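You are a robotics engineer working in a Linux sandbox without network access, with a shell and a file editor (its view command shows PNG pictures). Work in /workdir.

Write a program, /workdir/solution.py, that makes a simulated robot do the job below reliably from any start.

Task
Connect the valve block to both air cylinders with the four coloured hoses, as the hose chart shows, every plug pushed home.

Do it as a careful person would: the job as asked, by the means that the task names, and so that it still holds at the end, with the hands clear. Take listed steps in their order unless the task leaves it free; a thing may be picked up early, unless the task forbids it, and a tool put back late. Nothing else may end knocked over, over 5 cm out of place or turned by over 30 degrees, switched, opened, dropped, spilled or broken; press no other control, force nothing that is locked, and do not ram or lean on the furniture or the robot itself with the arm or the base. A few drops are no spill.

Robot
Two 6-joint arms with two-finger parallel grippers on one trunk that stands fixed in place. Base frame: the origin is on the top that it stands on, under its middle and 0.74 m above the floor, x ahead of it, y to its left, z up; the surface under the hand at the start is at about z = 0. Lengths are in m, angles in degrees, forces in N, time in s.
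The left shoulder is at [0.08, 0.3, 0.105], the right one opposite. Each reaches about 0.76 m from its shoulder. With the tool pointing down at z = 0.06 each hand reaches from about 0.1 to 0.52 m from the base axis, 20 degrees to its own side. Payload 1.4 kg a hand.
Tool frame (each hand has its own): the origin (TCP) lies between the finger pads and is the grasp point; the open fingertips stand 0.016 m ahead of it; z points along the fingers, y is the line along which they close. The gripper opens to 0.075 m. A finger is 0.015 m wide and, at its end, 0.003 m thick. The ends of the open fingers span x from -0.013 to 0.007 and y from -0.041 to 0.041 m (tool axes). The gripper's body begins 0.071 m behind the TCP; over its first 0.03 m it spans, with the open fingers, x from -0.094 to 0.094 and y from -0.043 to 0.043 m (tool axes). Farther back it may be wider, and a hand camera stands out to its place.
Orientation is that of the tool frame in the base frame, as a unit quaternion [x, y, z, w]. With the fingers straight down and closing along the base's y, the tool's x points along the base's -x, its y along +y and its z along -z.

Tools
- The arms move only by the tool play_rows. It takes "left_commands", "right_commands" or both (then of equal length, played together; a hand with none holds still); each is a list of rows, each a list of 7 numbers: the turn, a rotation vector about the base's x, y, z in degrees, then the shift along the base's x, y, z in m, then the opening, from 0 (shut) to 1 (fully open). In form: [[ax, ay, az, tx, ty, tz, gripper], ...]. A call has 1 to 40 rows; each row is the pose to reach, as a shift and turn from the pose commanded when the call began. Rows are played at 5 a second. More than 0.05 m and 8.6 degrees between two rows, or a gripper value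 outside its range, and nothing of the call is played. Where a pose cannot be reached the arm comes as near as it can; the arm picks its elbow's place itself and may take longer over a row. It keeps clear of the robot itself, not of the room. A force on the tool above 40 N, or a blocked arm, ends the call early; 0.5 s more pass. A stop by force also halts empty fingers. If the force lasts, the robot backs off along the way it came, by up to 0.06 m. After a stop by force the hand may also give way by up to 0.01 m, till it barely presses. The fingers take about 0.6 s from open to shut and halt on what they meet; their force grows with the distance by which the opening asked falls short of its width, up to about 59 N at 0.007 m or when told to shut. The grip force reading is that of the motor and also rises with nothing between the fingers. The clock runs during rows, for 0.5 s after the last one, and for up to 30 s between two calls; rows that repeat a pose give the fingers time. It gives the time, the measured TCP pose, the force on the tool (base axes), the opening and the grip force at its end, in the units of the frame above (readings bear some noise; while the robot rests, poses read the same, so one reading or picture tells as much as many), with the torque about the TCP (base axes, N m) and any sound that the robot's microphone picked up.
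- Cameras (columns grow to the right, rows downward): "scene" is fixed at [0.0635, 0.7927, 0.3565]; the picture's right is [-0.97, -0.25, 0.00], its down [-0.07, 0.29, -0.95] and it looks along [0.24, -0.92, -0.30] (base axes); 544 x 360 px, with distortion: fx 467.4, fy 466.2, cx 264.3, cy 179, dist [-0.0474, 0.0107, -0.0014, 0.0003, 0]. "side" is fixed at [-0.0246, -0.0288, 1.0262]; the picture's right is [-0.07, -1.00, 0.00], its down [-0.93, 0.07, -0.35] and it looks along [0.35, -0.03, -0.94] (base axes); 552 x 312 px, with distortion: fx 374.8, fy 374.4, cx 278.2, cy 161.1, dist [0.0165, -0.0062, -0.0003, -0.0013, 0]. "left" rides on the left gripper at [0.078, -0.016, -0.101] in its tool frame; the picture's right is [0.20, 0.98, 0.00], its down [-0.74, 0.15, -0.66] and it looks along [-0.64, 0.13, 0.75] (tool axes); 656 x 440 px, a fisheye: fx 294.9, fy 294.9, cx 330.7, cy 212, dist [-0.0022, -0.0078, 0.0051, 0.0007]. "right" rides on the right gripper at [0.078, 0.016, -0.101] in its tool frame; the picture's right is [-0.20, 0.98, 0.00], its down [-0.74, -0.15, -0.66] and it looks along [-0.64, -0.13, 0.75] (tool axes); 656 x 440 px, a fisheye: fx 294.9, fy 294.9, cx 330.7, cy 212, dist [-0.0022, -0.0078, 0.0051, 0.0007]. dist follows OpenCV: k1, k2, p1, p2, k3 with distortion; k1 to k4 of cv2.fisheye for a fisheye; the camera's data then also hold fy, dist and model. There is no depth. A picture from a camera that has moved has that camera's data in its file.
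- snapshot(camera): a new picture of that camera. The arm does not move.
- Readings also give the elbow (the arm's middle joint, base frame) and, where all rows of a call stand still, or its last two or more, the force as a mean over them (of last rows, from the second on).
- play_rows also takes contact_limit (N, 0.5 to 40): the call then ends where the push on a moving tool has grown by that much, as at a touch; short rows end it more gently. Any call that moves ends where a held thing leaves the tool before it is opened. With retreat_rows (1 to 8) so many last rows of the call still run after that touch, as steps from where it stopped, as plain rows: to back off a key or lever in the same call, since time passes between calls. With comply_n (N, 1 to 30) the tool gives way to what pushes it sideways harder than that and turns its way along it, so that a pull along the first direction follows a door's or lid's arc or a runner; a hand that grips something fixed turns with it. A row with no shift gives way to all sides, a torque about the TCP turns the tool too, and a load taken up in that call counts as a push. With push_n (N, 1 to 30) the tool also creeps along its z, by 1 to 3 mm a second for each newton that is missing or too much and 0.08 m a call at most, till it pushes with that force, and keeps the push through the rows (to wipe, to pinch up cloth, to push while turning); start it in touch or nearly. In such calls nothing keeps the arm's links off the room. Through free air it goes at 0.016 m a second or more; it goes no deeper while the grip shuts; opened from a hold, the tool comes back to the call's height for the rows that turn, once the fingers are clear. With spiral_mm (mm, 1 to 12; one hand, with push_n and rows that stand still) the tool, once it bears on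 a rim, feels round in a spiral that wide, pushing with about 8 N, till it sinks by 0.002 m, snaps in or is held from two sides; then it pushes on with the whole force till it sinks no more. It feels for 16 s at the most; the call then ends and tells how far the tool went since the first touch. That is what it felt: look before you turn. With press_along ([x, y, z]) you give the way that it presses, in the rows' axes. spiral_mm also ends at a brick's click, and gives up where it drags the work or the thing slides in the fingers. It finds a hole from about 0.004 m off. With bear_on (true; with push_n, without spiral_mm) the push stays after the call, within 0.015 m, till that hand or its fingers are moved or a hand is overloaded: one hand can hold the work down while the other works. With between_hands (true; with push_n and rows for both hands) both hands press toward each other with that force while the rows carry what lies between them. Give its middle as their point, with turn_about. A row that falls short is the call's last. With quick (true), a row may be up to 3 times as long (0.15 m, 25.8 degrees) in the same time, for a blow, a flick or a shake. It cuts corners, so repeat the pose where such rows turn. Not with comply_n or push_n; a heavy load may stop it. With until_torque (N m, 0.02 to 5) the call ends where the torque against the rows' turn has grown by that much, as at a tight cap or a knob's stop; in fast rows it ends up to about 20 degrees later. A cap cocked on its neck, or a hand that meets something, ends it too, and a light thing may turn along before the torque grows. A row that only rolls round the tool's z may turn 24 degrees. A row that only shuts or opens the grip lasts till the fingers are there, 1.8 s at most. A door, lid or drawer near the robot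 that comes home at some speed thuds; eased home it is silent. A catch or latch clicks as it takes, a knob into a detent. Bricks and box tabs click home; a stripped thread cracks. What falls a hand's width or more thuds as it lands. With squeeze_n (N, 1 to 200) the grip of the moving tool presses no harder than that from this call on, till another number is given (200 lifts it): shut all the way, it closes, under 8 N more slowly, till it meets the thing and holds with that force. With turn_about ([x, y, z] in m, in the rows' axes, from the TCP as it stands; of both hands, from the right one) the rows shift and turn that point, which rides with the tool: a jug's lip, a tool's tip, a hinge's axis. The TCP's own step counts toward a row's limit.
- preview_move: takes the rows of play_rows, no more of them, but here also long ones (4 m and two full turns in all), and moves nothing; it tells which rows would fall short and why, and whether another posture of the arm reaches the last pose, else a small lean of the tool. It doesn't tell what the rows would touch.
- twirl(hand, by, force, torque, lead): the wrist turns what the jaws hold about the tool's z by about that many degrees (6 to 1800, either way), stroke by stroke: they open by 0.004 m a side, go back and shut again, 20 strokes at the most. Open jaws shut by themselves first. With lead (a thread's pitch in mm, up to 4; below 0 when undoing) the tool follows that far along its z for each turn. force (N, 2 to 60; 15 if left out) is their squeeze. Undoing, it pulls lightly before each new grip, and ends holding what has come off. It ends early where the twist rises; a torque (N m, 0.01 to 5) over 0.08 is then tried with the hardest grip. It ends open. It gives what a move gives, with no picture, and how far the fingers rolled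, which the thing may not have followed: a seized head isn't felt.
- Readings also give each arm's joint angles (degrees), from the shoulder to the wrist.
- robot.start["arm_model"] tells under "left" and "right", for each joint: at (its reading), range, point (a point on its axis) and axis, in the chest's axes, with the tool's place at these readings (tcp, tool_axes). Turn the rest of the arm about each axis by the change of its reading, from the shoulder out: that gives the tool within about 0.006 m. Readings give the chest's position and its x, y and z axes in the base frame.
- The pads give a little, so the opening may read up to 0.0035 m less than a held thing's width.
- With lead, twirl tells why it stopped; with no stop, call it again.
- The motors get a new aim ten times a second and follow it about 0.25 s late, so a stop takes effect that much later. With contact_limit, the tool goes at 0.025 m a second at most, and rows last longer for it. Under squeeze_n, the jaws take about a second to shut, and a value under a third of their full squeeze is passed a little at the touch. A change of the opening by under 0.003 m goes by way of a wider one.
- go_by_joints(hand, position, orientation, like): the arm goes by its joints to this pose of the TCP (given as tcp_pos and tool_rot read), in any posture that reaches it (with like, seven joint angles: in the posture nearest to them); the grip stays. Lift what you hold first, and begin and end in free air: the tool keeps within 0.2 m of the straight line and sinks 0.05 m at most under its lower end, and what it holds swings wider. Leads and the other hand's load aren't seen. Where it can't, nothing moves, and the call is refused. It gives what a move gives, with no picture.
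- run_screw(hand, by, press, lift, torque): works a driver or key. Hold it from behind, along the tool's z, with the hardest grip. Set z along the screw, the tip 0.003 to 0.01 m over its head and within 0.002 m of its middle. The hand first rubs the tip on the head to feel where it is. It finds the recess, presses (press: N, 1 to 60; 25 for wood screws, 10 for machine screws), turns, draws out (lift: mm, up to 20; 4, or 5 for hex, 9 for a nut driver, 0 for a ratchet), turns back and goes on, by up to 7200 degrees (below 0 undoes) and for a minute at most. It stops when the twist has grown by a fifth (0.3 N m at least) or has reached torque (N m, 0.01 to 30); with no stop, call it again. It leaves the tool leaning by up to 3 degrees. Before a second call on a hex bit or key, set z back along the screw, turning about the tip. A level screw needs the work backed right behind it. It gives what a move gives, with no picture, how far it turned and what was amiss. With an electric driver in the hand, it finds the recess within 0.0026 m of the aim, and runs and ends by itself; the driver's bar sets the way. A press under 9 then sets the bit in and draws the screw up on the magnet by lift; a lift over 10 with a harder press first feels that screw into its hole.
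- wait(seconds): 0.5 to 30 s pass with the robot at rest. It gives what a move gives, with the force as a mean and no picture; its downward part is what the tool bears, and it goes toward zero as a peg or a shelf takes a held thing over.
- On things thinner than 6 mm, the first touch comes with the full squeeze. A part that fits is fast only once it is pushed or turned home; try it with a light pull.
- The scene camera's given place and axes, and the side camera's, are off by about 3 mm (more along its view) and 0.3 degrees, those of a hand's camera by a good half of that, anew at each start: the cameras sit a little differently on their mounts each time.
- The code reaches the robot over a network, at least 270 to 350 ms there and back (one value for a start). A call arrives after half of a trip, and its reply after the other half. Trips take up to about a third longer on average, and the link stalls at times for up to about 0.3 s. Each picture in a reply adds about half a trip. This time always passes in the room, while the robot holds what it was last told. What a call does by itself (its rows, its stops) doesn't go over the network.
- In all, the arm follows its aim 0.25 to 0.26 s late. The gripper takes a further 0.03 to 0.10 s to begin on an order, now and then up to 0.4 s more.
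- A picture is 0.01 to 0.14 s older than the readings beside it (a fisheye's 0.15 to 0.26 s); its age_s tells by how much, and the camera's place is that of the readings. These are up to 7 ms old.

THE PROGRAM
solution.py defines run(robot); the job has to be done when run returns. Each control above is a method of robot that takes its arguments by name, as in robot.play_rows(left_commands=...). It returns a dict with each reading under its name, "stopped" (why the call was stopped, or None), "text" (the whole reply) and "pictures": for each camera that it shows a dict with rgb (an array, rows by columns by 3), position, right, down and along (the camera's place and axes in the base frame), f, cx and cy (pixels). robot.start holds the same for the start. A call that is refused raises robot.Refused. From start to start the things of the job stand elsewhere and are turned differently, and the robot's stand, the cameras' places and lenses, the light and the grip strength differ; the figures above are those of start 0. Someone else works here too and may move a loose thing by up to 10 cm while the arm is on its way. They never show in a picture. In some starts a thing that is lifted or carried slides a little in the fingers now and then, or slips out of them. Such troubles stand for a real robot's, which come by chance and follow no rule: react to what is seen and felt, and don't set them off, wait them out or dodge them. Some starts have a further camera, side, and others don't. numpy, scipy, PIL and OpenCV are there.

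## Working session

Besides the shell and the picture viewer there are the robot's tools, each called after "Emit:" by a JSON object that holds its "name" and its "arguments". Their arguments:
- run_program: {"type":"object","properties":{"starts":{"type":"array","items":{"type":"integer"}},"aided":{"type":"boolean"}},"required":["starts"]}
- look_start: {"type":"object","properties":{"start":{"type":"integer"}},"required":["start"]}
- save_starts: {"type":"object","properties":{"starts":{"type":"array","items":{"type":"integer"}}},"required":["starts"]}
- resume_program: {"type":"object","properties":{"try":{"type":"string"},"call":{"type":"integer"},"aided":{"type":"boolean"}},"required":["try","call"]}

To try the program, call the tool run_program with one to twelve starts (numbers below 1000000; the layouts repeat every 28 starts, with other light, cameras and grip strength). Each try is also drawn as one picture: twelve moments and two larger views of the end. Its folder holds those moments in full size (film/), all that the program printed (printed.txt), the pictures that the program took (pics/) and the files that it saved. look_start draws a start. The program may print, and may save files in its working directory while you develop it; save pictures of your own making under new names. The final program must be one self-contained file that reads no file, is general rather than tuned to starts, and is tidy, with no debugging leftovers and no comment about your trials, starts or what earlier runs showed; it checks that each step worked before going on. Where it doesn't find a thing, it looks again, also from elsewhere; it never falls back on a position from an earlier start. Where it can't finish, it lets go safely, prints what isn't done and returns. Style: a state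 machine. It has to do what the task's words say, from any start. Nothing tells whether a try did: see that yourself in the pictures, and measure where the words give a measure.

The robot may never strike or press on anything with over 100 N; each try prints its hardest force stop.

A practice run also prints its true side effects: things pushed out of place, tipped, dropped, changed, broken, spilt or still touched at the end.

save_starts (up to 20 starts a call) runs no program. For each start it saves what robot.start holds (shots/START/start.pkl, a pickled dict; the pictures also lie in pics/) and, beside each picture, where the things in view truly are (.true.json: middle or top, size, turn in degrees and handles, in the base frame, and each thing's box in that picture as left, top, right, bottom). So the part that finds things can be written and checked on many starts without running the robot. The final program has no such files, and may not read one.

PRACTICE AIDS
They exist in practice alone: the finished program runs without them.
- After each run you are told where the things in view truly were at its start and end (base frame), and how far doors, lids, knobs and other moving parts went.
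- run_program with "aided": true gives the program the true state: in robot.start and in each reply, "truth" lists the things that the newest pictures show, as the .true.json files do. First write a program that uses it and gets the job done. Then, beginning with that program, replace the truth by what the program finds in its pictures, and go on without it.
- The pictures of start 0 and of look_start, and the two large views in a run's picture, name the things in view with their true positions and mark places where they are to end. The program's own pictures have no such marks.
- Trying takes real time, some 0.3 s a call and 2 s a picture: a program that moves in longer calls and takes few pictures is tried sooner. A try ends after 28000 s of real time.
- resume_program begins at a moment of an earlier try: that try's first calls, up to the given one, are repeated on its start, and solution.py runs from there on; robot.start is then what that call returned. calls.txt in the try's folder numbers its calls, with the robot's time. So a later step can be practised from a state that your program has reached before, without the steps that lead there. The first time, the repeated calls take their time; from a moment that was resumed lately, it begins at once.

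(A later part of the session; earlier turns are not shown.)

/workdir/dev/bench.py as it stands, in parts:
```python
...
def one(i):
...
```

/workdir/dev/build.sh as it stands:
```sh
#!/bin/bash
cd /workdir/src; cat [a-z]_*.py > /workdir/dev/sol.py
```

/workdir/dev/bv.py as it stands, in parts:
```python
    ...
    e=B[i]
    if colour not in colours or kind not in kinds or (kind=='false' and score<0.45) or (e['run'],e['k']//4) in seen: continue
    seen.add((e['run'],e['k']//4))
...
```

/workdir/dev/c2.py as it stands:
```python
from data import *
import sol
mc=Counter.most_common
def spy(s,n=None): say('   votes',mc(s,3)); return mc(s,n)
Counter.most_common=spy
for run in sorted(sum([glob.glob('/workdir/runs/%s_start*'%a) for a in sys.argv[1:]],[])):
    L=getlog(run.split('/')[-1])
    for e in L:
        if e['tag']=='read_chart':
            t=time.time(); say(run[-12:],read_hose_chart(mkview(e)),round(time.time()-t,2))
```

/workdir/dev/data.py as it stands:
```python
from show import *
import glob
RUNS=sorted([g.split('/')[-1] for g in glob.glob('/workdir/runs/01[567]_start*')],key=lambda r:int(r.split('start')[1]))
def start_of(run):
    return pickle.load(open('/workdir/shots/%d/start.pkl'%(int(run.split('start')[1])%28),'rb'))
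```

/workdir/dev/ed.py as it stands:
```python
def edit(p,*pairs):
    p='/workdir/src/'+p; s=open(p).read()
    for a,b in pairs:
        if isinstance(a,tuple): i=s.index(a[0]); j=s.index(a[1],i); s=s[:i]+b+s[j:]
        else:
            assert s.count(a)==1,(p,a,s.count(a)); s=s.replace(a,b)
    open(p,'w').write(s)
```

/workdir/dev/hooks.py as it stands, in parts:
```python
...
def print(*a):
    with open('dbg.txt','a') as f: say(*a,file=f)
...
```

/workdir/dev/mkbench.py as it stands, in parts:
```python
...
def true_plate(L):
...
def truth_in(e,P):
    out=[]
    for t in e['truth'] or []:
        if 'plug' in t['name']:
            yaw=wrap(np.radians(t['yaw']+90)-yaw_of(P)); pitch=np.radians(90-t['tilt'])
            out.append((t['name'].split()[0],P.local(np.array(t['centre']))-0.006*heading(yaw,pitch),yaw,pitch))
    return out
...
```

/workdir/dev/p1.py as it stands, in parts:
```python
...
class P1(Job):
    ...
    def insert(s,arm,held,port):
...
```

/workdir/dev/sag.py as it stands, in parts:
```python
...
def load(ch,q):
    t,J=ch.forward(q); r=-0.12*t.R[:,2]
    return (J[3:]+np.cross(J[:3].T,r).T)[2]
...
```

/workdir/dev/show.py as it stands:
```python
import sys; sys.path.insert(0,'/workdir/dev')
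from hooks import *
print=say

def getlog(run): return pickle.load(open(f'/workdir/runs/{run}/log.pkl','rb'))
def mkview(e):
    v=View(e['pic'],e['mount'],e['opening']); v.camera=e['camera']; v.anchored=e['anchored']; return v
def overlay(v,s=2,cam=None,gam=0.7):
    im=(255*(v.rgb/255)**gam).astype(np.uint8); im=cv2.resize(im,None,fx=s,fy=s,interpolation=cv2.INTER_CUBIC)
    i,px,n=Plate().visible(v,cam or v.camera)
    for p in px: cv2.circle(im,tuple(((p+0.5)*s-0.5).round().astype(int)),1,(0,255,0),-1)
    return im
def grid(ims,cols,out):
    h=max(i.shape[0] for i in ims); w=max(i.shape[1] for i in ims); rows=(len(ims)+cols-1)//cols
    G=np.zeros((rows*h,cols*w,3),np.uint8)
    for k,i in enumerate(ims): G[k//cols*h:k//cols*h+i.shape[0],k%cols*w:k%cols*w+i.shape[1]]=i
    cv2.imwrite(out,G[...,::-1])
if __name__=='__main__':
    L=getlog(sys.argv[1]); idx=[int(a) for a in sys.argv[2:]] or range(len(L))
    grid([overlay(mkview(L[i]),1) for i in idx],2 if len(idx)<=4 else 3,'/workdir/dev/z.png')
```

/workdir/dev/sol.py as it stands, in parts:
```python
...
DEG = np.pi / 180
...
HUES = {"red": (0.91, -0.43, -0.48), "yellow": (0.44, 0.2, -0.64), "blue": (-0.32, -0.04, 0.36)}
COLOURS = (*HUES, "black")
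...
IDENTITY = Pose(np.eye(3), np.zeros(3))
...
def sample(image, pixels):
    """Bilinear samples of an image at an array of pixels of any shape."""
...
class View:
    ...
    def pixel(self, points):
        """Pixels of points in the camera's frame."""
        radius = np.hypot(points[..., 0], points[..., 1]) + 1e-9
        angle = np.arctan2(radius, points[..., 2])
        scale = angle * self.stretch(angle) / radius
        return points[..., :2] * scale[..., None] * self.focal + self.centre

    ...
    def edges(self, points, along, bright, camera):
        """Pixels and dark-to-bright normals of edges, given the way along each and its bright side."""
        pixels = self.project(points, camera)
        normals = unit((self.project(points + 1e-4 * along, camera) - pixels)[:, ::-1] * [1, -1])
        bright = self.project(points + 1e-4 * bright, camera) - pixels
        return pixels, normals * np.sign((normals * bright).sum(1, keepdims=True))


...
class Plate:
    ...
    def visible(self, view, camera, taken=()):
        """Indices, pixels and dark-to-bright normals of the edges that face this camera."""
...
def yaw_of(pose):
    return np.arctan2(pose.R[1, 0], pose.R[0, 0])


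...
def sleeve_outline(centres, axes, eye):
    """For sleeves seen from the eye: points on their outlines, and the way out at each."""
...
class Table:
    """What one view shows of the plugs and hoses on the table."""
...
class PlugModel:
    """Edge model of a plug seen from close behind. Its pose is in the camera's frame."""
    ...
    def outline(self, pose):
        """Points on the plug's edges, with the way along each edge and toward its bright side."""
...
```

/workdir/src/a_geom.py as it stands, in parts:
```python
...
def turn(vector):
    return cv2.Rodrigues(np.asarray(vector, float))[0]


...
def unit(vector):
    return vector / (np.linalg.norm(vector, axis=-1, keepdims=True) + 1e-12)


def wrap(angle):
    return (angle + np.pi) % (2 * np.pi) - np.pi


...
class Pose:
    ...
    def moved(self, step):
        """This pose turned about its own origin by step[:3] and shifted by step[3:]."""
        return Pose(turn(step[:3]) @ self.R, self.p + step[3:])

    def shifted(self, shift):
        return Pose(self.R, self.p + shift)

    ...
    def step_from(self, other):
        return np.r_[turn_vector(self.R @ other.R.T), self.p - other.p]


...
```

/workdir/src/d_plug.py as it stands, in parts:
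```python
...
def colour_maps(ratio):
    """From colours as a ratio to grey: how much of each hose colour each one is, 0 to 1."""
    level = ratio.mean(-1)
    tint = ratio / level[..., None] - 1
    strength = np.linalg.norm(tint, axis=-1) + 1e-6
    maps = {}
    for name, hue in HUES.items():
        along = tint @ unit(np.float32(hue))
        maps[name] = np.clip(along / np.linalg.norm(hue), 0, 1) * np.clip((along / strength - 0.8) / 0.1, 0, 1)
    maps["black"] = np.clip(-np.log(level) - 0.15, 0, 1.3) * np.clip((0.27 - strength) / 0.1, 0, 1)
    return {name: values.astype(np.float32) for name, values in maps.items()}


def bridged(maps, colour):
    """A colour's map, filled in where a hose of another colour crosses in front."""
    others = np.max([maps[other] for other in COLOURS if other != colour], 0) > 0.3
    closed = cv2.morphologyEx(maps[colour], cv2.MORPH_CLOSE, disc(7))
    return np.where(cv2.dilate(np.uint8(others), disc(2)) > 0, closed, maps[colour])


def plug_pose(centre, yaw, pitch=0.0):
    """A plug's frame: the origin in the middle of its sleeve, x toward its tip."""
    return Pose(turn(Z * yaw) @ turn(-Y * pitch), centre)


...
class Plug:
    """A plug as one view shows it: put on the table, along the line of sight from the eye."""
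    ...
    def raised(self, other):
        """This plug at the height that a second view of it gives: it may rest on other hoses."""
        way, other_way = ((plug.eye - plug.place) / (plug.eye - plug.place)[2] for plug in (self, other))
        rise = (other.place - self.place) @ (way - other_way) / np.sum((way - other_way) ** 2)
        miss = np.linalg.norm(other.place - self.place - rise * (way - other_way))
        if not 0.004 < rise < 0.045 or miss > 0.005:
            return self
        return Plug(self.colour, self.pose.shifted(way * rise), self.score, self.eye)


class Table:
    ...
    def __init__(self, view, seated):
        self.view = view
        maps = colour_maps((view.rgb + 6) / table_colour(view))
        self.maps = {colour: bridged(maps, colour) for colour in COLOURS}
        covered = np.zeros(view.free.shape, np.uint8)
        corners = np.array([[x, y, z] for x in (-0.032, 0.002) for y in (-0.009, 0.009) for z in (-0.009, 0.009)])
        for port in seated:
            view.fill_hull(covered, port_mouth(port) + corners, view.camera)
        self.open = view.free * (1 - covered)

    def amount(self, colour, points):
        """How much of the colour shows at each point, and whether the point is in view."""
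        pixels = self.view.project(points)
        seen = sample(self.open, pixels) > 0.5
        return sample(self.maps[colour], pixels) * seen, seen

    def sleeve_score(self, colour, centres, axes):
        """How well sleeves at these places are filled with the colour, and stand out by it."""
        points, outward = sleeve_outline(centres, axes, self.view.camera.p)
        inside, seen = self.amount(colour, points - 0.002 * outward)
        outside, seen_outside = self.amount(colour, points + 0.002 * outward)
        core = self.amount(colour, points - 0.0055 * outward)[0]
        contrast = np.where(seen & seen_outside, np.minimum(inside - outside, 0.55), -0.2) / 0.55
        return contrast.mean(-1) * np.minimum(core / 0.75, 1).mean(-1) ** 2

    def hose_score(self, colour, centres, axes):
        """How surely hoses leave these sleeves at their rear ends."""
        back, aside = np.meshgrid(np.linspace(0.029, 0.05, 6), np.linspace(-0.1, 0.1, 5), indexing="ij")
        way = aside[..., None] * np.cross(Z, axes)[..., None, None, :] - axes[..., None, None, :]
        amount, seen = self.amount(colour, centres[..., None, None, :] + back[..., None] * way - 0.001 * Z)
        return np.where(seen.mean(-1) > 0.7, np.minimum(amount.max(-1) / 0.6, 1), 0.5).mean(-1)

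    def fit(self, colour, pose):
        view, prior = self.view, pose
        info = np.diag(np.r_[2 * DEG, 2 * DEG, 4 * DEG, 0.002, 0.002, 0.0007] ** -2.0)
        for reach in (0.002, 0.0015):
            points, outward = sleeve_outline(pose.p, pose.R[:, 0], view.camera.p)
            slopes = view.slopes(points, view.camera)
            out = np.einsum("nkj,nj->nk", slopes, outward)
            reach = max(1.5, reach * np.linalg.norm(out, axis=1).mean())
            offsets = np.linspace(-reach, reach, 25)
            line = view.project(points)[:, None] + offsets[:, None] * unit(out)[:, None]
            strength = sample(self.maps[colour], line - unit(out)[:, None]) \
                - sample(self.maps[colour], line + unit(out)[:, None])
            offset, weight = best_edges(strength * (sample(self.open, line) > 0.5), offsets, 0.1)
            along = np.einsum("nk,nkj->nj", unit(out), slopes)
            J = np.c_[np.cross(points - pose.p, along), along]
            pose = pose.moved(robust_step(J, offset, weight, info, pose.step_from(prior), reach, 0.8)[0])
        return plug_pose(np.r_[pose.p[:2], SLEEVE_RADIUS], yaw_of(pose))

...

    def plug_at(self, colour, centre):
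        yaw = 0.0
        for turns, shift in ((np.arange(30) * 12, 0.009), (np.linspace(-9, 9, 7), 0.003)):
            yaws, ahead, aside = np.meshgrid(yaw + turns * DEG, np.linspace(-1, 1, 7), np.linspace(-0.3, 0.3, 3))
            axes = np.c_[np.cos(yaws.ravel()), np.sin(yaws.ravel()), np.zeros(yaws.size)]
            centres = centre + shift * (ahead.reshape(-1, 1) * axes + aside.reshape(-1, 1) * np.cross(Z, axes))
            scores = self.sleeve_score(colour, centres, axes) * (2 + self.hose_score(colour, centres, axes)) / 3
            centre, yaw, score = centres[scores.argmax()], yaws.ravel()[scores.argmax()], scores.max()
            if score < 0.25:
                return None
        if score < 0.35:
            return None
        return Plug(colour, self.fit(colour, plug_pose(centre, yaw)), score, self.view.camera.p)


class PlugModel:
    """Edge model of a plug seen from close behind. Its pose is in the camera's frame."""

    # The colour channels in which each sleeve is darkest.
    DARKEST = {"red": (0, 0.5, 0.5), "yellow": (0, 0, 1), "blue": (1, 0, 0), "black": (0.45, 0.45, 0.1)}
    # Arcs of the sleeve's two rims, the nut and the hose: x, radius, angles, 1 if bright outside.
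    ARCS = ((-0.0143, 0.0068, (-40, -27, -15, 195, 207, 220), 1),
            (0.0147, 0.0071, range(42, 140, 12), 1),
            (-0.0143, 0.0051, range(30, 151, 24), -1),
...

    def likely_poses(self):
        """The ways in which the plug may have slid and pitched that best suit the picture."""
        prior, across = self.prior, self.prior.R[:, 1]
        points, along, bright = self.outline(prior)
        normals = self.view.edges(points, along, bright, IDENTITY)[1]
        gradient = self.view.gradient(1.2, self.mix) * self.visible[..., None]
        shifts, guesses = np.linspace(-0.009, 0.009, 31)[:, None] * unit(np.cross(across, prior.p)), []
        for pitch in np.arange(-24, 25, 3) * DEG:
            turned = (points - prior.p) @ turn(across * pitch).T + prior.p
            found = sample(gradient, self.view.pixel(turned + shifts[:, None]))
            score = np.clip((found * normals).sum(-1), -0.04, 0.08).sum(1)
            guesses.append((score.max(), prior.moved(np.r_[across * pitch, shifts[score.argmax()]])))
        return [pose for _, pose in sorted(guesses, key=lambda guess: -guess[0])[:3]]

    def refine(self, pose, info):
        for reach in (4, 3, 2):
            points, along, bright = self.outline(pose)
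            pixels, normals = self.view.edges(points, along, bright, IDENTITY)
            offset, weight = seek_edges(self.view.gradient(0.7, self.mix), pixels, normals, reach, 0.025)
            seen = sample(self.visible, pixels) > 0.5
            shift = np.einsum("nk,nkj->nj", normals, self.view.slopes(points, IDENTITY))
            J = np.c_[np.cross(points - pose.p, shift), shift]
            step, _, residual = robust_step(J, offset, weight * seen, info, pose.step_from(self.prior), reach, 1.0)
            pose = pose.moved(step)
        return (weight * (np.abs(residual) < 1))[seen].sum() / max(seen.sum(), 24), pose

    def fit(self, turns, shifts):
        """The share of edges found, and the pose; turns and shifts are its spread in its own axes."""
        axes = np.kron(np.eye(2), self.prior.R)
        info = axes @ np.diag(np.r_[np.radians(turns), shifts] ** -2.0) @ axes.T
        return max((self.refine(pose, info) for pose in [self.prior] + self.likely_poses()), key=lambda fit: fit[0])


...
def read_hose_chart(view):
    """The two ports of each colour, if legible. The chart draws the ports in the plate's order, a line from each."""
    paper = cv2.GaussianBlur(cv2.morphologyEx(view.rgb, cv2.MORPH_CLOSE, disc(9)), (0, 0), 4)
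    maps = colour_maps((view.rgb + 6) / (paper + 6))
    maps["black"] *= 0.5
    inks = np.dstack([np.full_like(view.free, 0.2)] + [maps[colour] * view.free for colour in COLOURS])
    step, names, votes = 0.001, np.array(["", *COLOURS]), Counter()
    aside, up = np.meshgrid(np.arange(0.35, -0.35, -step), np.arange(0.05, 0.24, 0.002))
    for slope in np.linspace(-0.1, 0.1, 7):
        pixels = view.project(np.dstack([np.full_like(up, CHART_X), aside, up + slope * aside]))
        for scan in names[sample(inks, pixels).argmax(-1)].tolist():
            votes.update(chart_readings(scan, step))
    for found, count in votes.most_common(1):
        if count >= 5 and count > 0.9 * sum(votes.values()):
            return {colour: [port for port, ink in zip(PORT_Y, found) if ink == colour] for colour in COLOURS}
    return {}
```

View /workdir/dev/z.png

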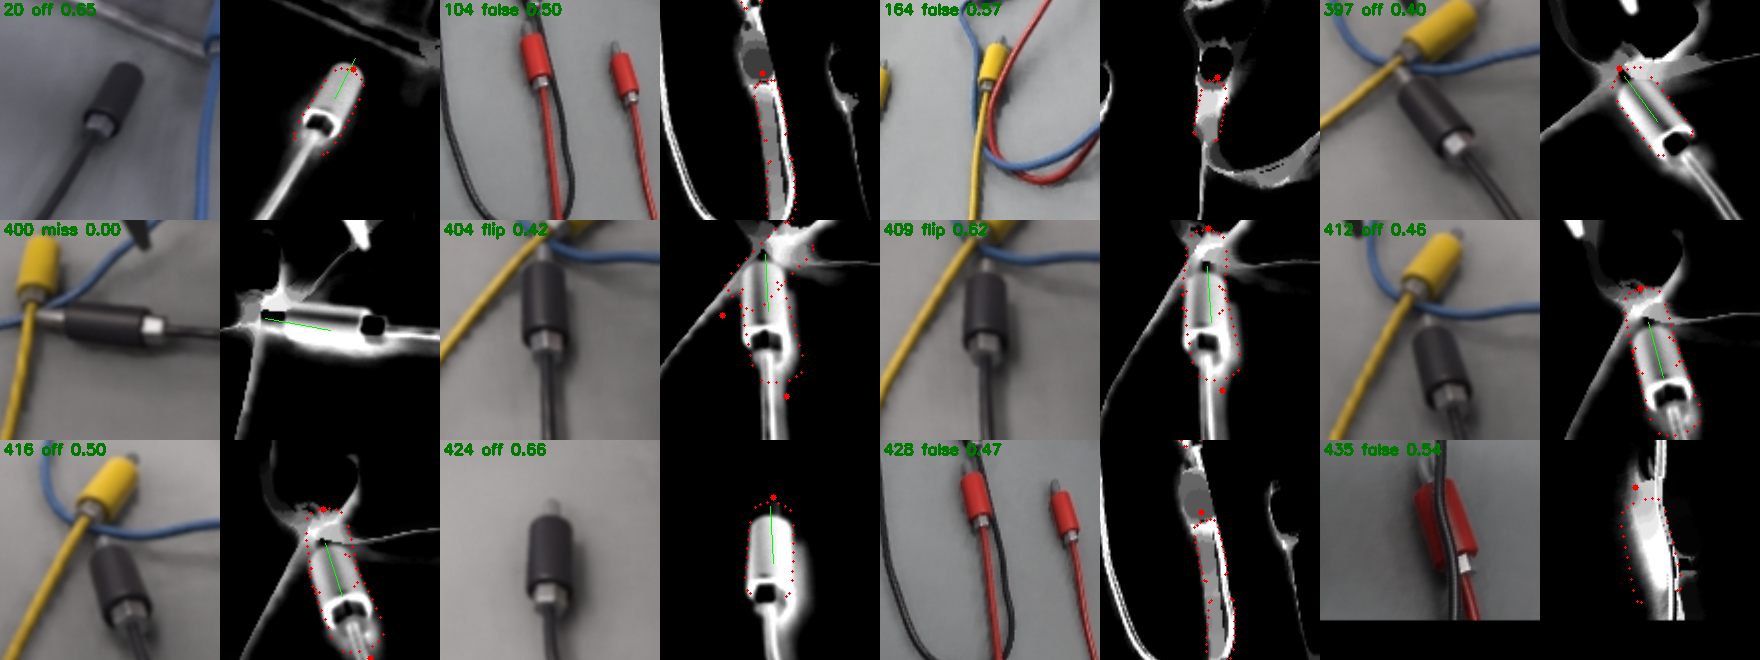

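```bash
cd /workdir && python3 - <<'E'
import sys; sys.path.insert(0,'dev')
from ed import edit
edit('d_plug.py',
("self.maps = {colour: bridged(maps, colour) for colour in COLOURS}","self.maps = {**maps, **{colour: bridged(maps, colour) for colour in HUES}}"),
(("    def plug_at(self","class PlugModel"),'''    def plug_at(self, colour, centre):
        yaw = 0.0
        for turns, reach, count in ((np.arange(30) * 12, 0.015, 11), (np.linspace(-9, 9, 7), 0.003, 7)):
            yaws, ahead, aside = (each.ravel() for each in np.meshgrid(
                yaw + turns * DEG, np.linspace(-reach, reach, count), np.linspace(-0.18, 0.18, 3) * reach))
            axes = np.c_[np.cos(yaws), np.sin(yaws), 0 * yaws]
            centres = centre + ahead[:, None] * axes + aside[:, None] * np.cross(Z, axes)
            scores = self.sleeve_score(colour, centres, axes) * (2 + self.hose_score(colour, centres, axes)) / 3
            centre, yaw, score = centres[scores.argmax()], yaws[scores.argmax()], scores.max()
            if score < 0.25:
                return None
        if score < 0.35:
            return None
        return Plug(colour, self.fit(colour, plug_pose(centre, yaw)), score, self.view.camera.p)


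'''))
E
bash dev/build.sh; cd dev; python3 bench.py; cd ..; python3 - <<'E'
import sys; sys.path.insert(0,'dev')
from ed import edit
edit('d_plug.py',
('''        return contrast.mean(-1) * np.minimum(core / 0.75, 1).mean(-1) ** 2
''','''        nut = np.min([self.amount(colour, centres - back * axes + 0.003 * Z)[0] for back in (0.0175, 0.0195)], 0)
        return contrast.mean(-1) * np.minimum(core / 0.75, 1).mean(-1) ** 2 * (1 - 0.3 * np.clip(nut - 0.3, 0, 1))
'''))
E
bash dev/build.sh; cd dev; python3 bench.py
```

```text
red {'ok': 138, 'off': 2} false>.5 0 false>.7 0 score q [0.73 0.82 0.9 ] err [ 2.3 -0.1 -0.5] [1.5 1.  1.7]
yellow {'off': 6, 'ok': 173, 'flip': 2} false>.5 0 false>.7 0 score q [0.79 0.85 0.93] err [ 2.   0.4 -0.1] [1.6 1.1 1.6]
blue {'ok': 117, 'false': 1} false>.5 1 false>.7 0 score q [0.68 0.81 0.96] err [ 1.7  0.5 -0.4] [1.7 0.6 1.7]
black {'ok': 88, 'off': 13, 'false': 2, 'flip': 6} false>.5 2 false>.7 0 score q [0.48 0.63 0.71] err [ 1.8 -0.1  0.1] [1.6 0.7 1.9]
104
red {'ok': 139, 'off': 1} false>.5 0 false>.7 0 score q [0.72 0.82 0.9 ] err [ 2.3 -0.1 -0.5] [1.5 1.  1.7]
yellow {'off': 9, 'ok': 170, 'flip': 2} false>.5 0 false>.7 0 score q [0.78 0.85 0.93] err [ 2.1  0.4 -0.1] [1.7 1.1 1.6]
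blue {'ok': 115, 'flip': 2, 'false': 1} false>.5 0 false>.7 0 score q [0.7  0.81 0.94] err [ 1.7  0.5 -0.6] [1.7 0.6 1.7]
black {'ok': 90, 'off': 10, 'flip': 7, 'false': 1} false>.5 1 false>.7 0 score q [0.46 0.61 0.71] err [ 1.9 -0.   0.1] [1.6 0.7 1.9]
73
```

```bash
cd /workdir/dev && sed -i "s#e\['k'\]//4#e['k']//2#g" bv.py && python3 bv.py black,yellow,blue,red off,flip,miss,false
```

```text
(no output)
```

View /workdir/dev/z.png

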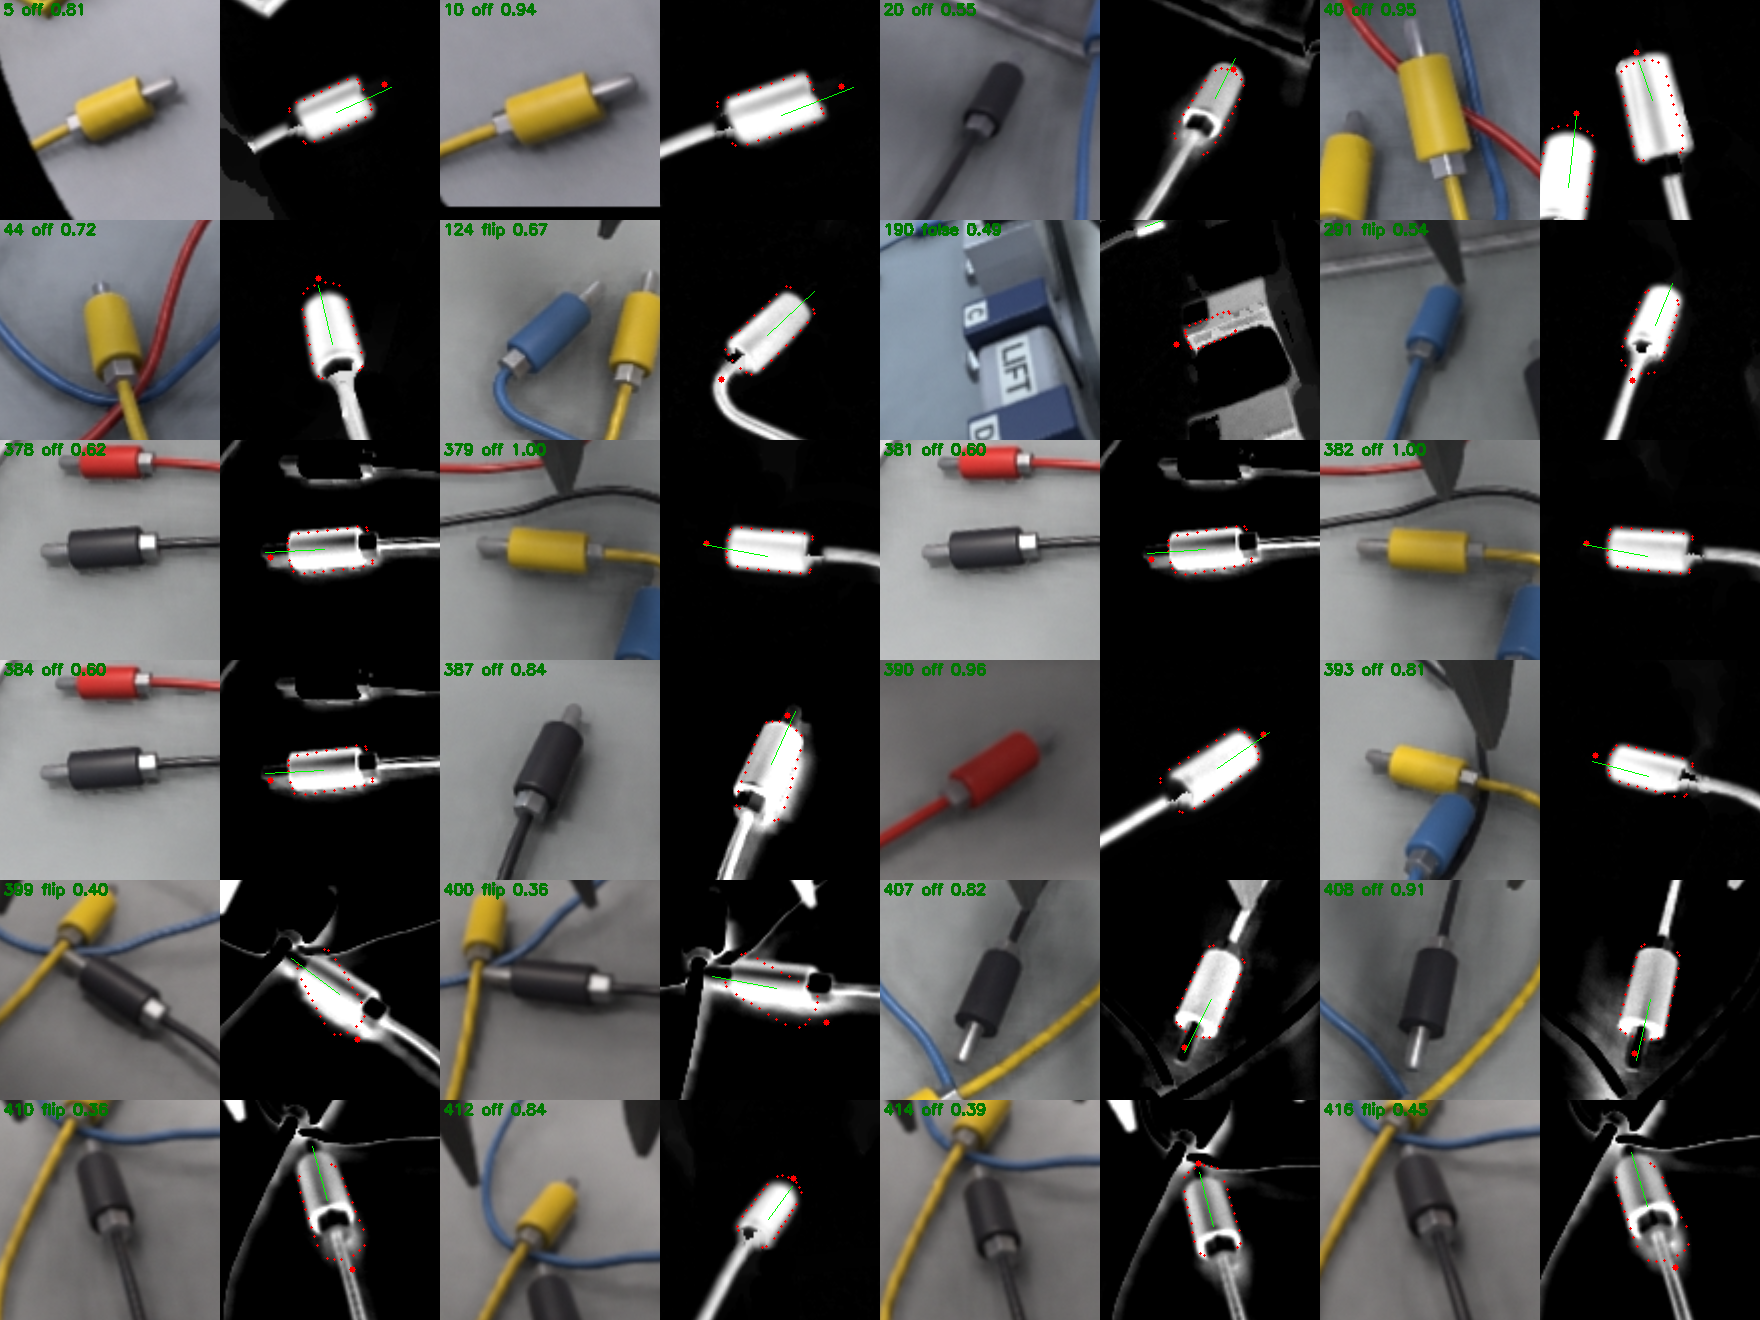

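```bash
cd /workdir/dev && cat > bench2.py <<'E'
import bench
from bench import *
import sol
def variant(gain,nutw,core_lvl,zs):
    def sleeve_score(self, colour, centres, axes):
        g=gain if colour=='black' else 1
        points, outward = sleeve_outline(centres, axes, self.view.camera.p)
        inside, seen = self.amount(colour, points - 0.002 * outward)
        outside, seen_outside = self.amount(colour, points + 0.002 * outward)
        core = self.amount(colour, points - 0.0055 * outward)[0]
        inside,outside,core=(np.minimum(g*a,1.3) for a in (inside,outside,core))
        contrast = np.where(seen & seen_outside, np.minimum(inside - outside, 0.55), -0.2) / 0.55
        nut = np.min([self.amount(colour, centres - back * axes + zs * Z)[0] for back in (0.0165, 0.019)], 0)
        return contrast.mean(-1) * np.minimum(core / core_lvl, 1).mean(-1) ** 2 * (1 - nutw * np.clip(g*nut - 0.3, 0, 1))
    Table.sleeve_score=sleeve_score
idx=[i for i,e in enumerate(B) if any(c=='black' and p[2]<0.03 for c,p,_,_ in e['plugs'])]
sol.COLOURS=('black',); 
def go(v):
    variant(*v); r=[x for i in idx for x in one(i) if x[1]=='black']
    ok=np.array([x[3:] for x in r if x[2]=='ok']); f=np.array([x[3] for x in r if x[2]=='false']+[0])
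    say(v,dict(Counter(x[2] for x in r)),(f>0.5).sum(),np.percentile(ok[:,0],[3,20,50]).round(2),ok[:,1:].std(0).round(1),[x[0] for x in r if x[2] in('off','flip') and x[0] not in (378,381,384,387,407,408)])
sol.bridged=lambda m,c:m[c]
with Pool(2) as pool: pool.map(go,[(1,0,.75,.003),(1.5,0,.75,.003),(1.5,.6,.75,.003),(1,.6,.5,.003),(1.3,.6,.6,.003),(1.3,.6,.6,.001),(2,.6,.75,.002),(1.3,.9,.6,.002)],1)
E
python3 bench2.py
```

```text
(1, 0, 0.75, 0.003) {'ok': 88, 'off': 13, 'false': 2, 'flip': 6} 2 [0.48 0.63 0.71] [1.6 0.7 1.9] [20, 224, 374, 375, 398, 399, 400, 409, 410, 412, 413, 414, 416]
(1, 0.6, 0.5, 0.003) {'ok': 89, 'false': 3, 'off': 15, 'flip': 3} 0 [0.58 0.7  0.77] [1.7 0.7 2. ] [374, 375, 397, 398, 399, 409, 410, 411, 412, 413, 414, 416]
(1.3, 0.6, 0.6, 0.003) {'ok': 90, 'false': 4, 'off': 15, 'flip': 2} 0 [0.6  0.73 0.8 ] [1.5 0.9 1.9] [374, 375, 397, 399, 409, 410, 411, 412, 413, 414, 416]
(1.3, 0.9, 0.6, 0.002) {'ok': 91, 'false': 7, 'off': 15, 'flip': 1} 1 [0.6  0.73 0.8 ] [1.5 0.8 1.9] [374, 397, 399, 409, 410, 411, 412, 413, 414, 416]
```

```bash
cd /workdir && python3 - <<'E'
import sys; sys.path.insert(0,'dev')
from ed import edit
edit('d_plug.py',
("np.clip(-np.log(level) - 0.15, 0, 1.3)","np.clip(-1.3 * np.log(level) - 0.2, 0, 1.3)"),
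('maps["black"] *= 0.5','maps["black"] *= 0.4'),
('''        nut = np.min([self.amount(colour, centres - back * axes + 0.003 * Z)[0] for back in (0.0175, 0.0195)], 0)
        return contrast.mean(-1) * np.minimum(core / 0.75, 1).mean(-1) ** 2 * (1 - 0.3 * np.clip(nut - 0.3, 0, 1))
''','''        return contrast.mean(-1) * np.minimum(core / 0.65, 1).mean(-1) ** 2
'''),
(("    def hose_score","    def fit(self, colour"),'''    def hose_score(self, colour, centres, axes):
        """How surely a bright nut and then a hose follow these sleeves at their rear ends."""
        back, aside = np.meshgrid(np.linspace(0.024, 0.045, 6), np.linspace(-0.12, 0.12, 5), indexing="ij")
        way = aside[..., None] * np.cross(Z, axes)[..., None, None, :] - axes[..., None, None, :]
        amount, seen = self.amount(colour, centres[..., None, None, :] + back[..., None] * way - 0.001 * Z)
        hose = np.where(seen.mean(-1) > 0.7, np.minimum(amount.max(-1) / 0.6, 1), 0.5).mean(-1)
        nut = np.min([self.amount(colour, centres - back * axes + 0.002 * Z)[0] for back in (0.0165, 0.019)], 0)
        return hose - (2 if colour == "black" else 0.5) * np.clip(nut - 0.35, 0, 1)

'''))
E
bash dev/build.sh; cd dev; python3 bench.py; python3 - <<'E'
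import pickle
for x in pickle.load(open('bench_out.pkl','rb')):
    if x[2] in('flip','miss') or (x[2]=='off' and x[1]=='black') or (x[2]=='false' and x[3]>0.5): print(x[0],x[1],x[2],*['%.1f'%v for v in x[3:]],end='; ')
E
python3 c2.py 026 | grep -v votes | cut -c1-50 | tr '\n' ' '
```

```text
red {'ok': 137, 'off': 3} false>.5 0 false>.7 0 score q [0.74 0.86 0.94] err [ 2.1 -0.2 -0.6] [1.6 1.  1.9]
yellow {'off': 8, 'ok': 171, 'flip': 2} false>.5 0 false>.7 0 score q [0.82 0.88 0.96] err [ 1.9  0.4 -0.2] [1.6 1.1 1.6]
blue {'ok': 116, 'false': 3, 'flip': 1} false>.5 1 false>.7 0 score q [0.77 0.88 0.97] err [ 1.4  0.5 -0.9] [1.9 0.7 1.7]
black {'ok': 88, 'off': 13, 'false': 10, 'flip': 6} false>.5 1 false>.7 0 score q [0.61 0.73 0.79] err [ 1.4 -0.1  0.3] [1.6 0.7 2. ]
97
30 black off 0.5 6.3 0.5 -1.8; 190 blue false 0.6 6.4 -80.2 0.0; 291 blue flip 0.6 -2.0 0.9 -177.1; 378 black off 0.9 -2.4 -0.1 3.8; 381 black off 0.8 -2.4 -0.1 2.2; 384 black off 0.9 -2.7 -0.0 0.6; 387 black off 0.9 -2.4 0.2 1.0; 390 black off 0.8 -2.6 1.2 2.3; 397 black off 0.7 8.2 -0.2 0.9; 397 black false 0.6 -148.0 55.8 0.0; 399 black flip 0.5 6.8 0.1 170.2; 400 black flip 0.4 7.1 -1.4 173.2; 401 black flip 0.5 8.7 -0.8 169.6; 407 black off 0.9 -3.2 -1.4 2.3; 408 black flip 1.0 -3.3 -0.6 178.3; 409 black off 0.8 9.5 1.5 -3.6; 410 black flip 0.6 -4.0 0.4 -178.1; 411 black off 0.8 6.1 -1.2 -1.0; 412 black off 0.7 9.0 0.2 2.2; 414 black off 0.6 9.3 0.4 3.5; 415 black off 0.7 6.0 -1.5 -0.8; 416 black flip 0.7 -2.5 -0.1 -179.1; 419 yellow flip 1.0 9.7 1.0 -179.4; 420 yellow flip 1.0 9.5 0.3 179.6; /026_start10 {'red': ['B', '1'], 'yellow': ['3', ' /026_start15 {'red': ['B', '1'], 'yellow': ['3', ' /026_start21 {'red': ['B', '1'], 'yellow': ['3', ' /026_start22 {'red': ['B', '1'], 'yellow': ['3', ' /026_start34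 {'red': ['B', '1'], 'yellow': ['3', ' /026_start39 {'red': ['B', '1'], 'yellow': ['3', ' s/026_start4 {'red': ['B', '1'], 'yellow': ['3', ' s/026_start8 {'red': ['B', '1'], 'yellow': ['3', ' 
```

```bash
cd /workdir && python3 - <<'E'
import sys; sys.path.insert(0,'dev')
from ed import edit
edit('d_plug.py',
('''        return contrast.mean(-1) * np.minimum(core / 0.65, 1).mean(-1) ** 2
''','''        ends = np.array([[0.0165, 0.019, 0.0215], [-0.0165, -0.019, -0.0215]])[..., None]
        metal = self.amount(colour, centres[:, None, None] + ends * axes[:, None, None] + 0.002 * Z)[0].min(-1)
        return contrast.mean(-1) * np.minimum(core / 0.65, 1).mean(-1) ** 2 * (1 - 0.5 * np.clip(metal - 0.35, 0, 1)).prod(-1)
'''),
('"""How well sleeves at these places are filled with the colour, and stand out by it."""','"""How well sleeves at these places are filled with the colour, stand out by it and have metal at their ends."""'),
("How surely a bright nut and then a hose follow these sleeves at their rear ends.","How surely hoses leave these sleeves at their rear ends."),
("np.linspace(0.024, 0.045, 6)","np.linspace(0.026, 0.048, 6)"),
(("        hose = np.where(seen","    def fit(self, colour"),'''        return np.where(seen.mean(-1) > 0.7, np.minimum(amount.max(-1) / 0.7, 1), 0.5).mean(-1)

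'''))
E
bash dev/build.sh; cd dev; cat >> bench.py <<'E'
    for x in R:
        if x[2] in('flip','miss') or (x[2]=='off' and x[1]=='black' and abs(x[4])>4) or (x[2]=='false' and x[3]>0.5): say(x[0],x[1],x[2],*['%.1f'%v for v in x[3:]],end='; ')
E
python3 bench.py
```

```text
red {'ok': 135, 'off': 5} false>.5 0 false>.7 0 score q [0.76 0.85 0.94] err [ 2.2 -0.1 -0.4] [1.5 1.  1.7]
yellow {'ok': 172, 'off': 7, 'flip': 2} false>.5 0 false>.7 0 score q [0.81 0.88 0.96] err [ 1.9  0.4 -0.3] [1.7 1.1 1.7]
blue {'ok': 116, 'false': 1, 'flip': 1} false>.5 0 false>.7 0 score q [0.75 0.86 0.97] err [ 1.3  0.5 -0.4] [1.8 0.6 1.9]
black {'ok': 92, 'off': 13, 'false': 16, 'flip': 2} false>.5 3 false>.7 0 score q [0.61 0.72 0.78] err [ 1.5 -0.1  0.3] [1.6 0.7 2.1]
89
30 black off 0.5 6.3 0.5 -1.8; 291 blue flip 0.5 -4.3 1.3 177.6; 397 black off 0.7 8.2 -0.2 0.9; 399 black flip 0.4 -1.9 4.5 158.9; 406 black false 0.5 -149.9 53.5 0.0; 409 black off 0.8 9.5 1.5 -3.6; 409 black false 0.5 -151.0 51.2 0.0; 410 black off 0.6 8.8 0.7 3.6; 411 black off 0.7 6.1 -1.3 -0.7; 412 black off 0.7 9.0 0.2 2.2; 412 black false 0.5 -150.5 52.2 0.0; 414 black off 0.6 9.3 0.4 3.5; 416 black flip 0.6 -2.0 -0.2 -177.4; 419 yellow flip 1.0 9.7 1.0 -179.4; 420 yellow flip 1.0 9.5 0.3 179.6; 
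```

```bash
cd /workdir/dev && cat > hv.py <<'E'
from mkbench import *
ims=[]
for a in sys.argv[1:]:
    run,idx=a.split(':'); L=getlog(run); P=true_plate(L)
    for k in map(int,idx.split(',')):
        e=L[k]; v=mkview(e); held=e['held'] or L[k+1]['held']; pose=v.camera@held
        t=min((t for t in truth_in(e,P) if t[0]==e['colour']),key=lambda t:np.linalg.norm(t[1]-pose.p))
        say(k,e['tag'],'model',mm(pose.p),'pitch',np.degrees(np.arcsin(pose.R[2,0])).round(1),'true',mm(t[1]),'pitch',np.degrees(t[3]).round(),'yaw',np.degrees(wrap(t[2]-yaw_of(pose))).round(),'tool',mm(e['tool'].p))
        u=v.pixel(held.p); s=5; M=np.float32([[-s,0,s*u[0]+200],[0,-s,s*u[1]+200]])
        im=cv2.warpAffine((255*(v.rgb/255)**0.6).astype(np.uint8),M,(400,400),flags=cv2.INTER_CUBIC)
        for q in v.pixel(PlugModel(e['colour'],v,held).outline(held)[0]): cv2.circle(im,tuple((M[:,:2]@q+M[:,2]).round().astype(int)),2,(0,255,0),-1)
        ims.append(im)
grid(ims,4,'z.png')
E
python3 hv.py 026_start39:68,69,70,71,75,80,81,82
```

```text
68 grasp model [-199.6   16.8   15.3] pitch -0.2 true [-201.4    7.1    7.5] pitch 5.0 yaw -1.0 tool [-198.9   16.9   23.6]
69 align model [-48.1  17.7  65.5] pitch 0.0 true [-39.   18.1  60.6] pitch 4.0 yaw -1.0 tool [-48.4  18.5  73.9]
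70 align model [-38.9  18.9  34.4] pitch -0.0 true [-30.   20.1  29.6] pitch 4.0 yaw -1.0 tool [-39.1  19.6  42.9]
71 enter model [-35.3  15.2  36.4] pitch -1.0 true [-27.   15.1  33.2] pitch -2.0 yaw 0.0 tool [-34.4  18.1  44.9]
75 enter model [-27.7  18.9  37.9] pitch 0.5 true [-19.   19.1  35.3] pitch -3.0 yaw 1.0 tool [-26.9  22.3  46.4]
80 back_out model [-26.6  17.   37.1] pitch 1.9 true [-18.   17.8  34.5] pitch -5.0 yaw 1.0 tool [-29.1  17.8  44.6]
81 enter model [-25.   17.7  43.5] pitch 1.1 true [-18.   18.1  36.7] pitch 3.0 yaw -1.0 tool [-24.8  19.7  48.6]
82 back_out model [-25.4  17.2  42.6] pitch 2.8 true [-18.   17.9  35.9] pitch 1.0 yaw 0.0 tool [-28.1  17.9  48.2]
```

View /workdir/dev/z.png

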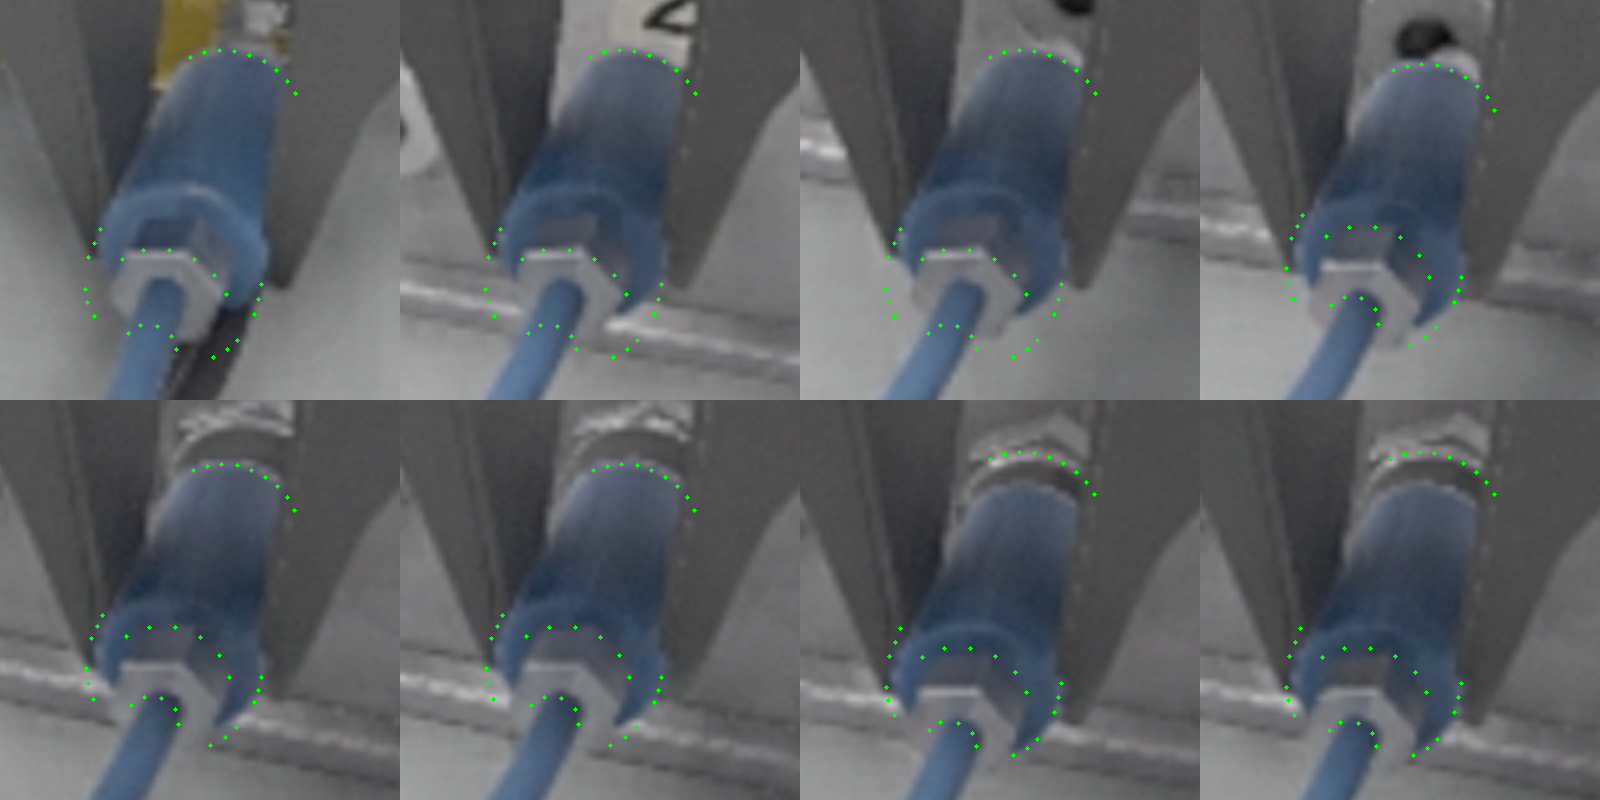

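```bash
cd /workdir/dev && cat > h3.py <<'E'
from data import *
B=pickle.load(open('bench.pkl','rb')); out=[]
for a,b in zip(B,B[1:]):
    if not(a['run']==b['run'] and a['run']>'026' and a['tag']==b['tag']=='hover' and b['k']==a['k']+1 and b['call']-a['call']==2 and a['colour']==b['colour']): continue
    tr=[t for t in b['plugs'] if t[0]==b['colour']]
    if not tr: continue
    t=min(tr,key=lambda t:np.linalg.norm((t[1]-b['tool'].p)[:2])); ps=[]
    for e in (a,b):
        c=[p for p in Table(mkview(e),e['plugged']).plugs if p.colour==t[0] and np.linalg.norm((p.place-t[1])[:2])<0.03]
        ps+=sorted(c,key=lambda p:-p.score)[:1]
    if len(ps)<2: continue
    o,s=ps; way,ow=((p.eye-p.place)/(p.eye-p.place)[2] for p in (s,o)); ac=s.pose.R[:,1]
    r1=(o.place-s.place)@(way-ow)/np.sum((way-ow)**2); r2=(o.place-s.place)@ac/((way-ow)@ac)
    out.append((t[1][2]*1000-7.7,r1*1000,r2*1000,(way-ow)@ac,np.degrees(wrap(o.yaw-s.yaw)),np.degrees(t[3])))
    if max(abs(x) for x in out[-1][:3])>4: say(a['run'],a['k'],t[0],np.round(out[-1],1).tolist())
out=np.array(out); m=np.abs(out[:,0])<2; say(len(out),out[m].mean(0).round(2),out[m].std(0).round(2))
E
python3 h3.py
```

```text
026_start15 66 yellow [0.3, 4.5, 0.7, 0.3, -4.4, 0.0]
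026_start15 79 yellow [0.3, 4.1, 4.0, 0.4, -2.9, 0.0]
026_start22 56 red [0.3, 4.8, 4.8, -0.3, -1.5, 0.0]
026_start22 75 red [0.3, 4.1, 3.6, -0.4, 1.1, 0.0]
026_start34 80 yellow [0.3, 4.5, 4.5, -0.3, 0.2, 0.0]
026_start39 65 blue [-0.3, 4.2, 4.8, 0.3, -1.6, 6.0]
026_start39 97 black [0.1, 9.0, 2.4, 0.3, 1.7, 2.0]
026_start39 98 black [0.1, -7.1, -9.6, -0.3, -159.7, 2.0]
026_start39 125 black [-0.3, 9.9, 2.8, -0.3, -5.2, 6.0]
026_start39 127 black [-0.3, 7.6, 4.3, 0.4, 177.3, 6.0]
026_start4 24 black [0.3, 8.6, 9.7, 0.3, 4.1, 0.0]
026_start4 86 red [0.1, 4.6, 1.6, 0.3, -1.0, 2.0]
026_start8 72 red [-0.7, 5.3, 5.3, 0.3, -1.1, 0.0]
026_start8 95 yellow [3.7, 7.3, 7.2, 0.3, -2.5, -4.0]
110 [ 0.2   2.18  1.87  0.01 -0.3   0.55] [ 0.25  2.07  1.88  0.31 22.94  1.49]
```

```bash
cd /workdir && python3 - <<'E'
import sys; sys.path.insert(0,'dev')
from ed import edit
edit('d_plug.py',
(("        way, other_way = (","        return Plug(self.colour, self.pose.shifted"),'''        way, other_way = ((plug.eye - plug.place) / (plug.eye - plug.place)[2] for plug in (self, other))
        across = self.pose.R[:, 1]
        rise = (other.place - self.place) @ across / ((way - other_way) @ across + 1e-9) - 0.002
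        if not 0.007 < rise < 0.045 or abs(wrap(self.yaw - other.yaw)) > 20 * DEG:
            return self
'''),
(("    def likely_poses(self)","    def refine(self, pose, info)"),'''    def likely_poses(self, depths):
        """The ways in which the plug may have slid and pitched that best suit the picture."""
        prior, across = self.prior, self.prior.R[:, 1]
        points, along, bright = self.outline(prior)
        normals = self.view.edges(points, along, bright, IDENTITY)[1]
        gradient = self.view.gradient(1.2, self.mix) * self.visible[..., None]
        up, guesses = unit(np.cross(across, prior.p)), []
        shifts = np.array([rise * up + depth * np.cross(up, across)
                           for rise in np.linspace(-0.009, 0.009, 31) for depth in depths])
        for pitch in np.arange(-24, 25, 3) * DEG:
            turned = (points - prior.p) @ turn(across * pitch).T + prior.p
            found = sample(gradient, self.view.pixel(turned + shifts[:, None]))
            score = np.clip((found * normals).sum(-1), -0.04, 0.08).sum(1)
            guesses.append((score.max(), prior.moved(np.r_[across * pitch, shifts[score.argmax()]])))
        return [pose for _, pose in sorted(guesses, key=lambda guess: -guess[0])[:3]]

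'''),
("    def fit(self, turns, shifts):","    def fit(self, turns, shifts, depths=(0.0,)):"),
("[self.prior] + self.likely_poses())","[self.prior] + self.likely_poses(depths))"))
E
bash dev/build.sh; cd dev; cat > h4.py <<'E'
from data import *
rng=np.random.default_rng(0); out=[]
for run in sorted(glob.glob('/workdir/runs/026_start*')):
    run=run.split('/')[-1]; L=getlog(run)
    for k,e in enumerate(L[:-2]):
        if e['tag']=='grasp' and L[k+1]['tag']=='align':
            v=mkview(e); held=L[k+1]['held']; ac=held.R[:,1]; ray=unit(held.p-held.p@ac*ac)
            s0,_=PlugModel(e['colour'],v,held).fit((0.1,3,1),(0.004,0.001,0.0007))
            prior=held.shifted(ray*rng.choice([-0.008,0,0.008])); 
            st,_=PlugModel(e['colour'],v,prior).fit((0.1,3,1),(0.004,0.001,0.0007))
            s,p=PlugModel(e['colour'],v,prior).fit((0.1,6,1),(0.01,0.0005,0.01),np.linspace(-0.015,0.015,7))
            d=p.step_from(held); out.append((s0,st,s,(prior.p-held.p)@ray*1000,d[3:]@ray*1000,np.degrees(d[:3]@ac)))
            if abs(out[-1][4])>4 or s0<0.65: say(run,k,e['colour'],np.round(out[-1],2).tolist())
out=np.array(out); say(len(out),np.median(out,0).round(2),out.std(0).round(2)); m=out[:,3]!=0; say('gain when wrong',np.percentile((out[:,2]-out[:,1])[m],[10,50,90]).round(2),'when right',np.percentile((out[:,2]-out[:,0]),[10,50,90,100]).round(2))
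E
python3 h4.py
```

```text
026_start15 82 yellow [0.58, 0.58, 0.63, 0.0, 1.06, -0.25]
026_start21 105 yellow [0.48, 0.48, 0.67, 0.0, -0.98, 9.58]
026_start34 66 yellow [0.65, 0.65, 0.65, 0.0, 0.07, -0.18]
026_start34 95 yellow [0.61, 0.61, 0.64, 0.0, -5.14, -2.84]
026_start4 27 black [0.52, 0.52, 0.85, 0.0, 7.25, -1.82]
026_start4 42 blue [0.63, 0.44, 0.72, 8.0, 2.85, 4.87]
67 [ 0.86  0.74  0.88  0.    1.31 -0.57] [0.12 0.14 0.1  6.47 1.67 1.5 ]
gain when wrong [0.02 0.14 0.32] when right [-0.    0.01  0.06  0.33]
```

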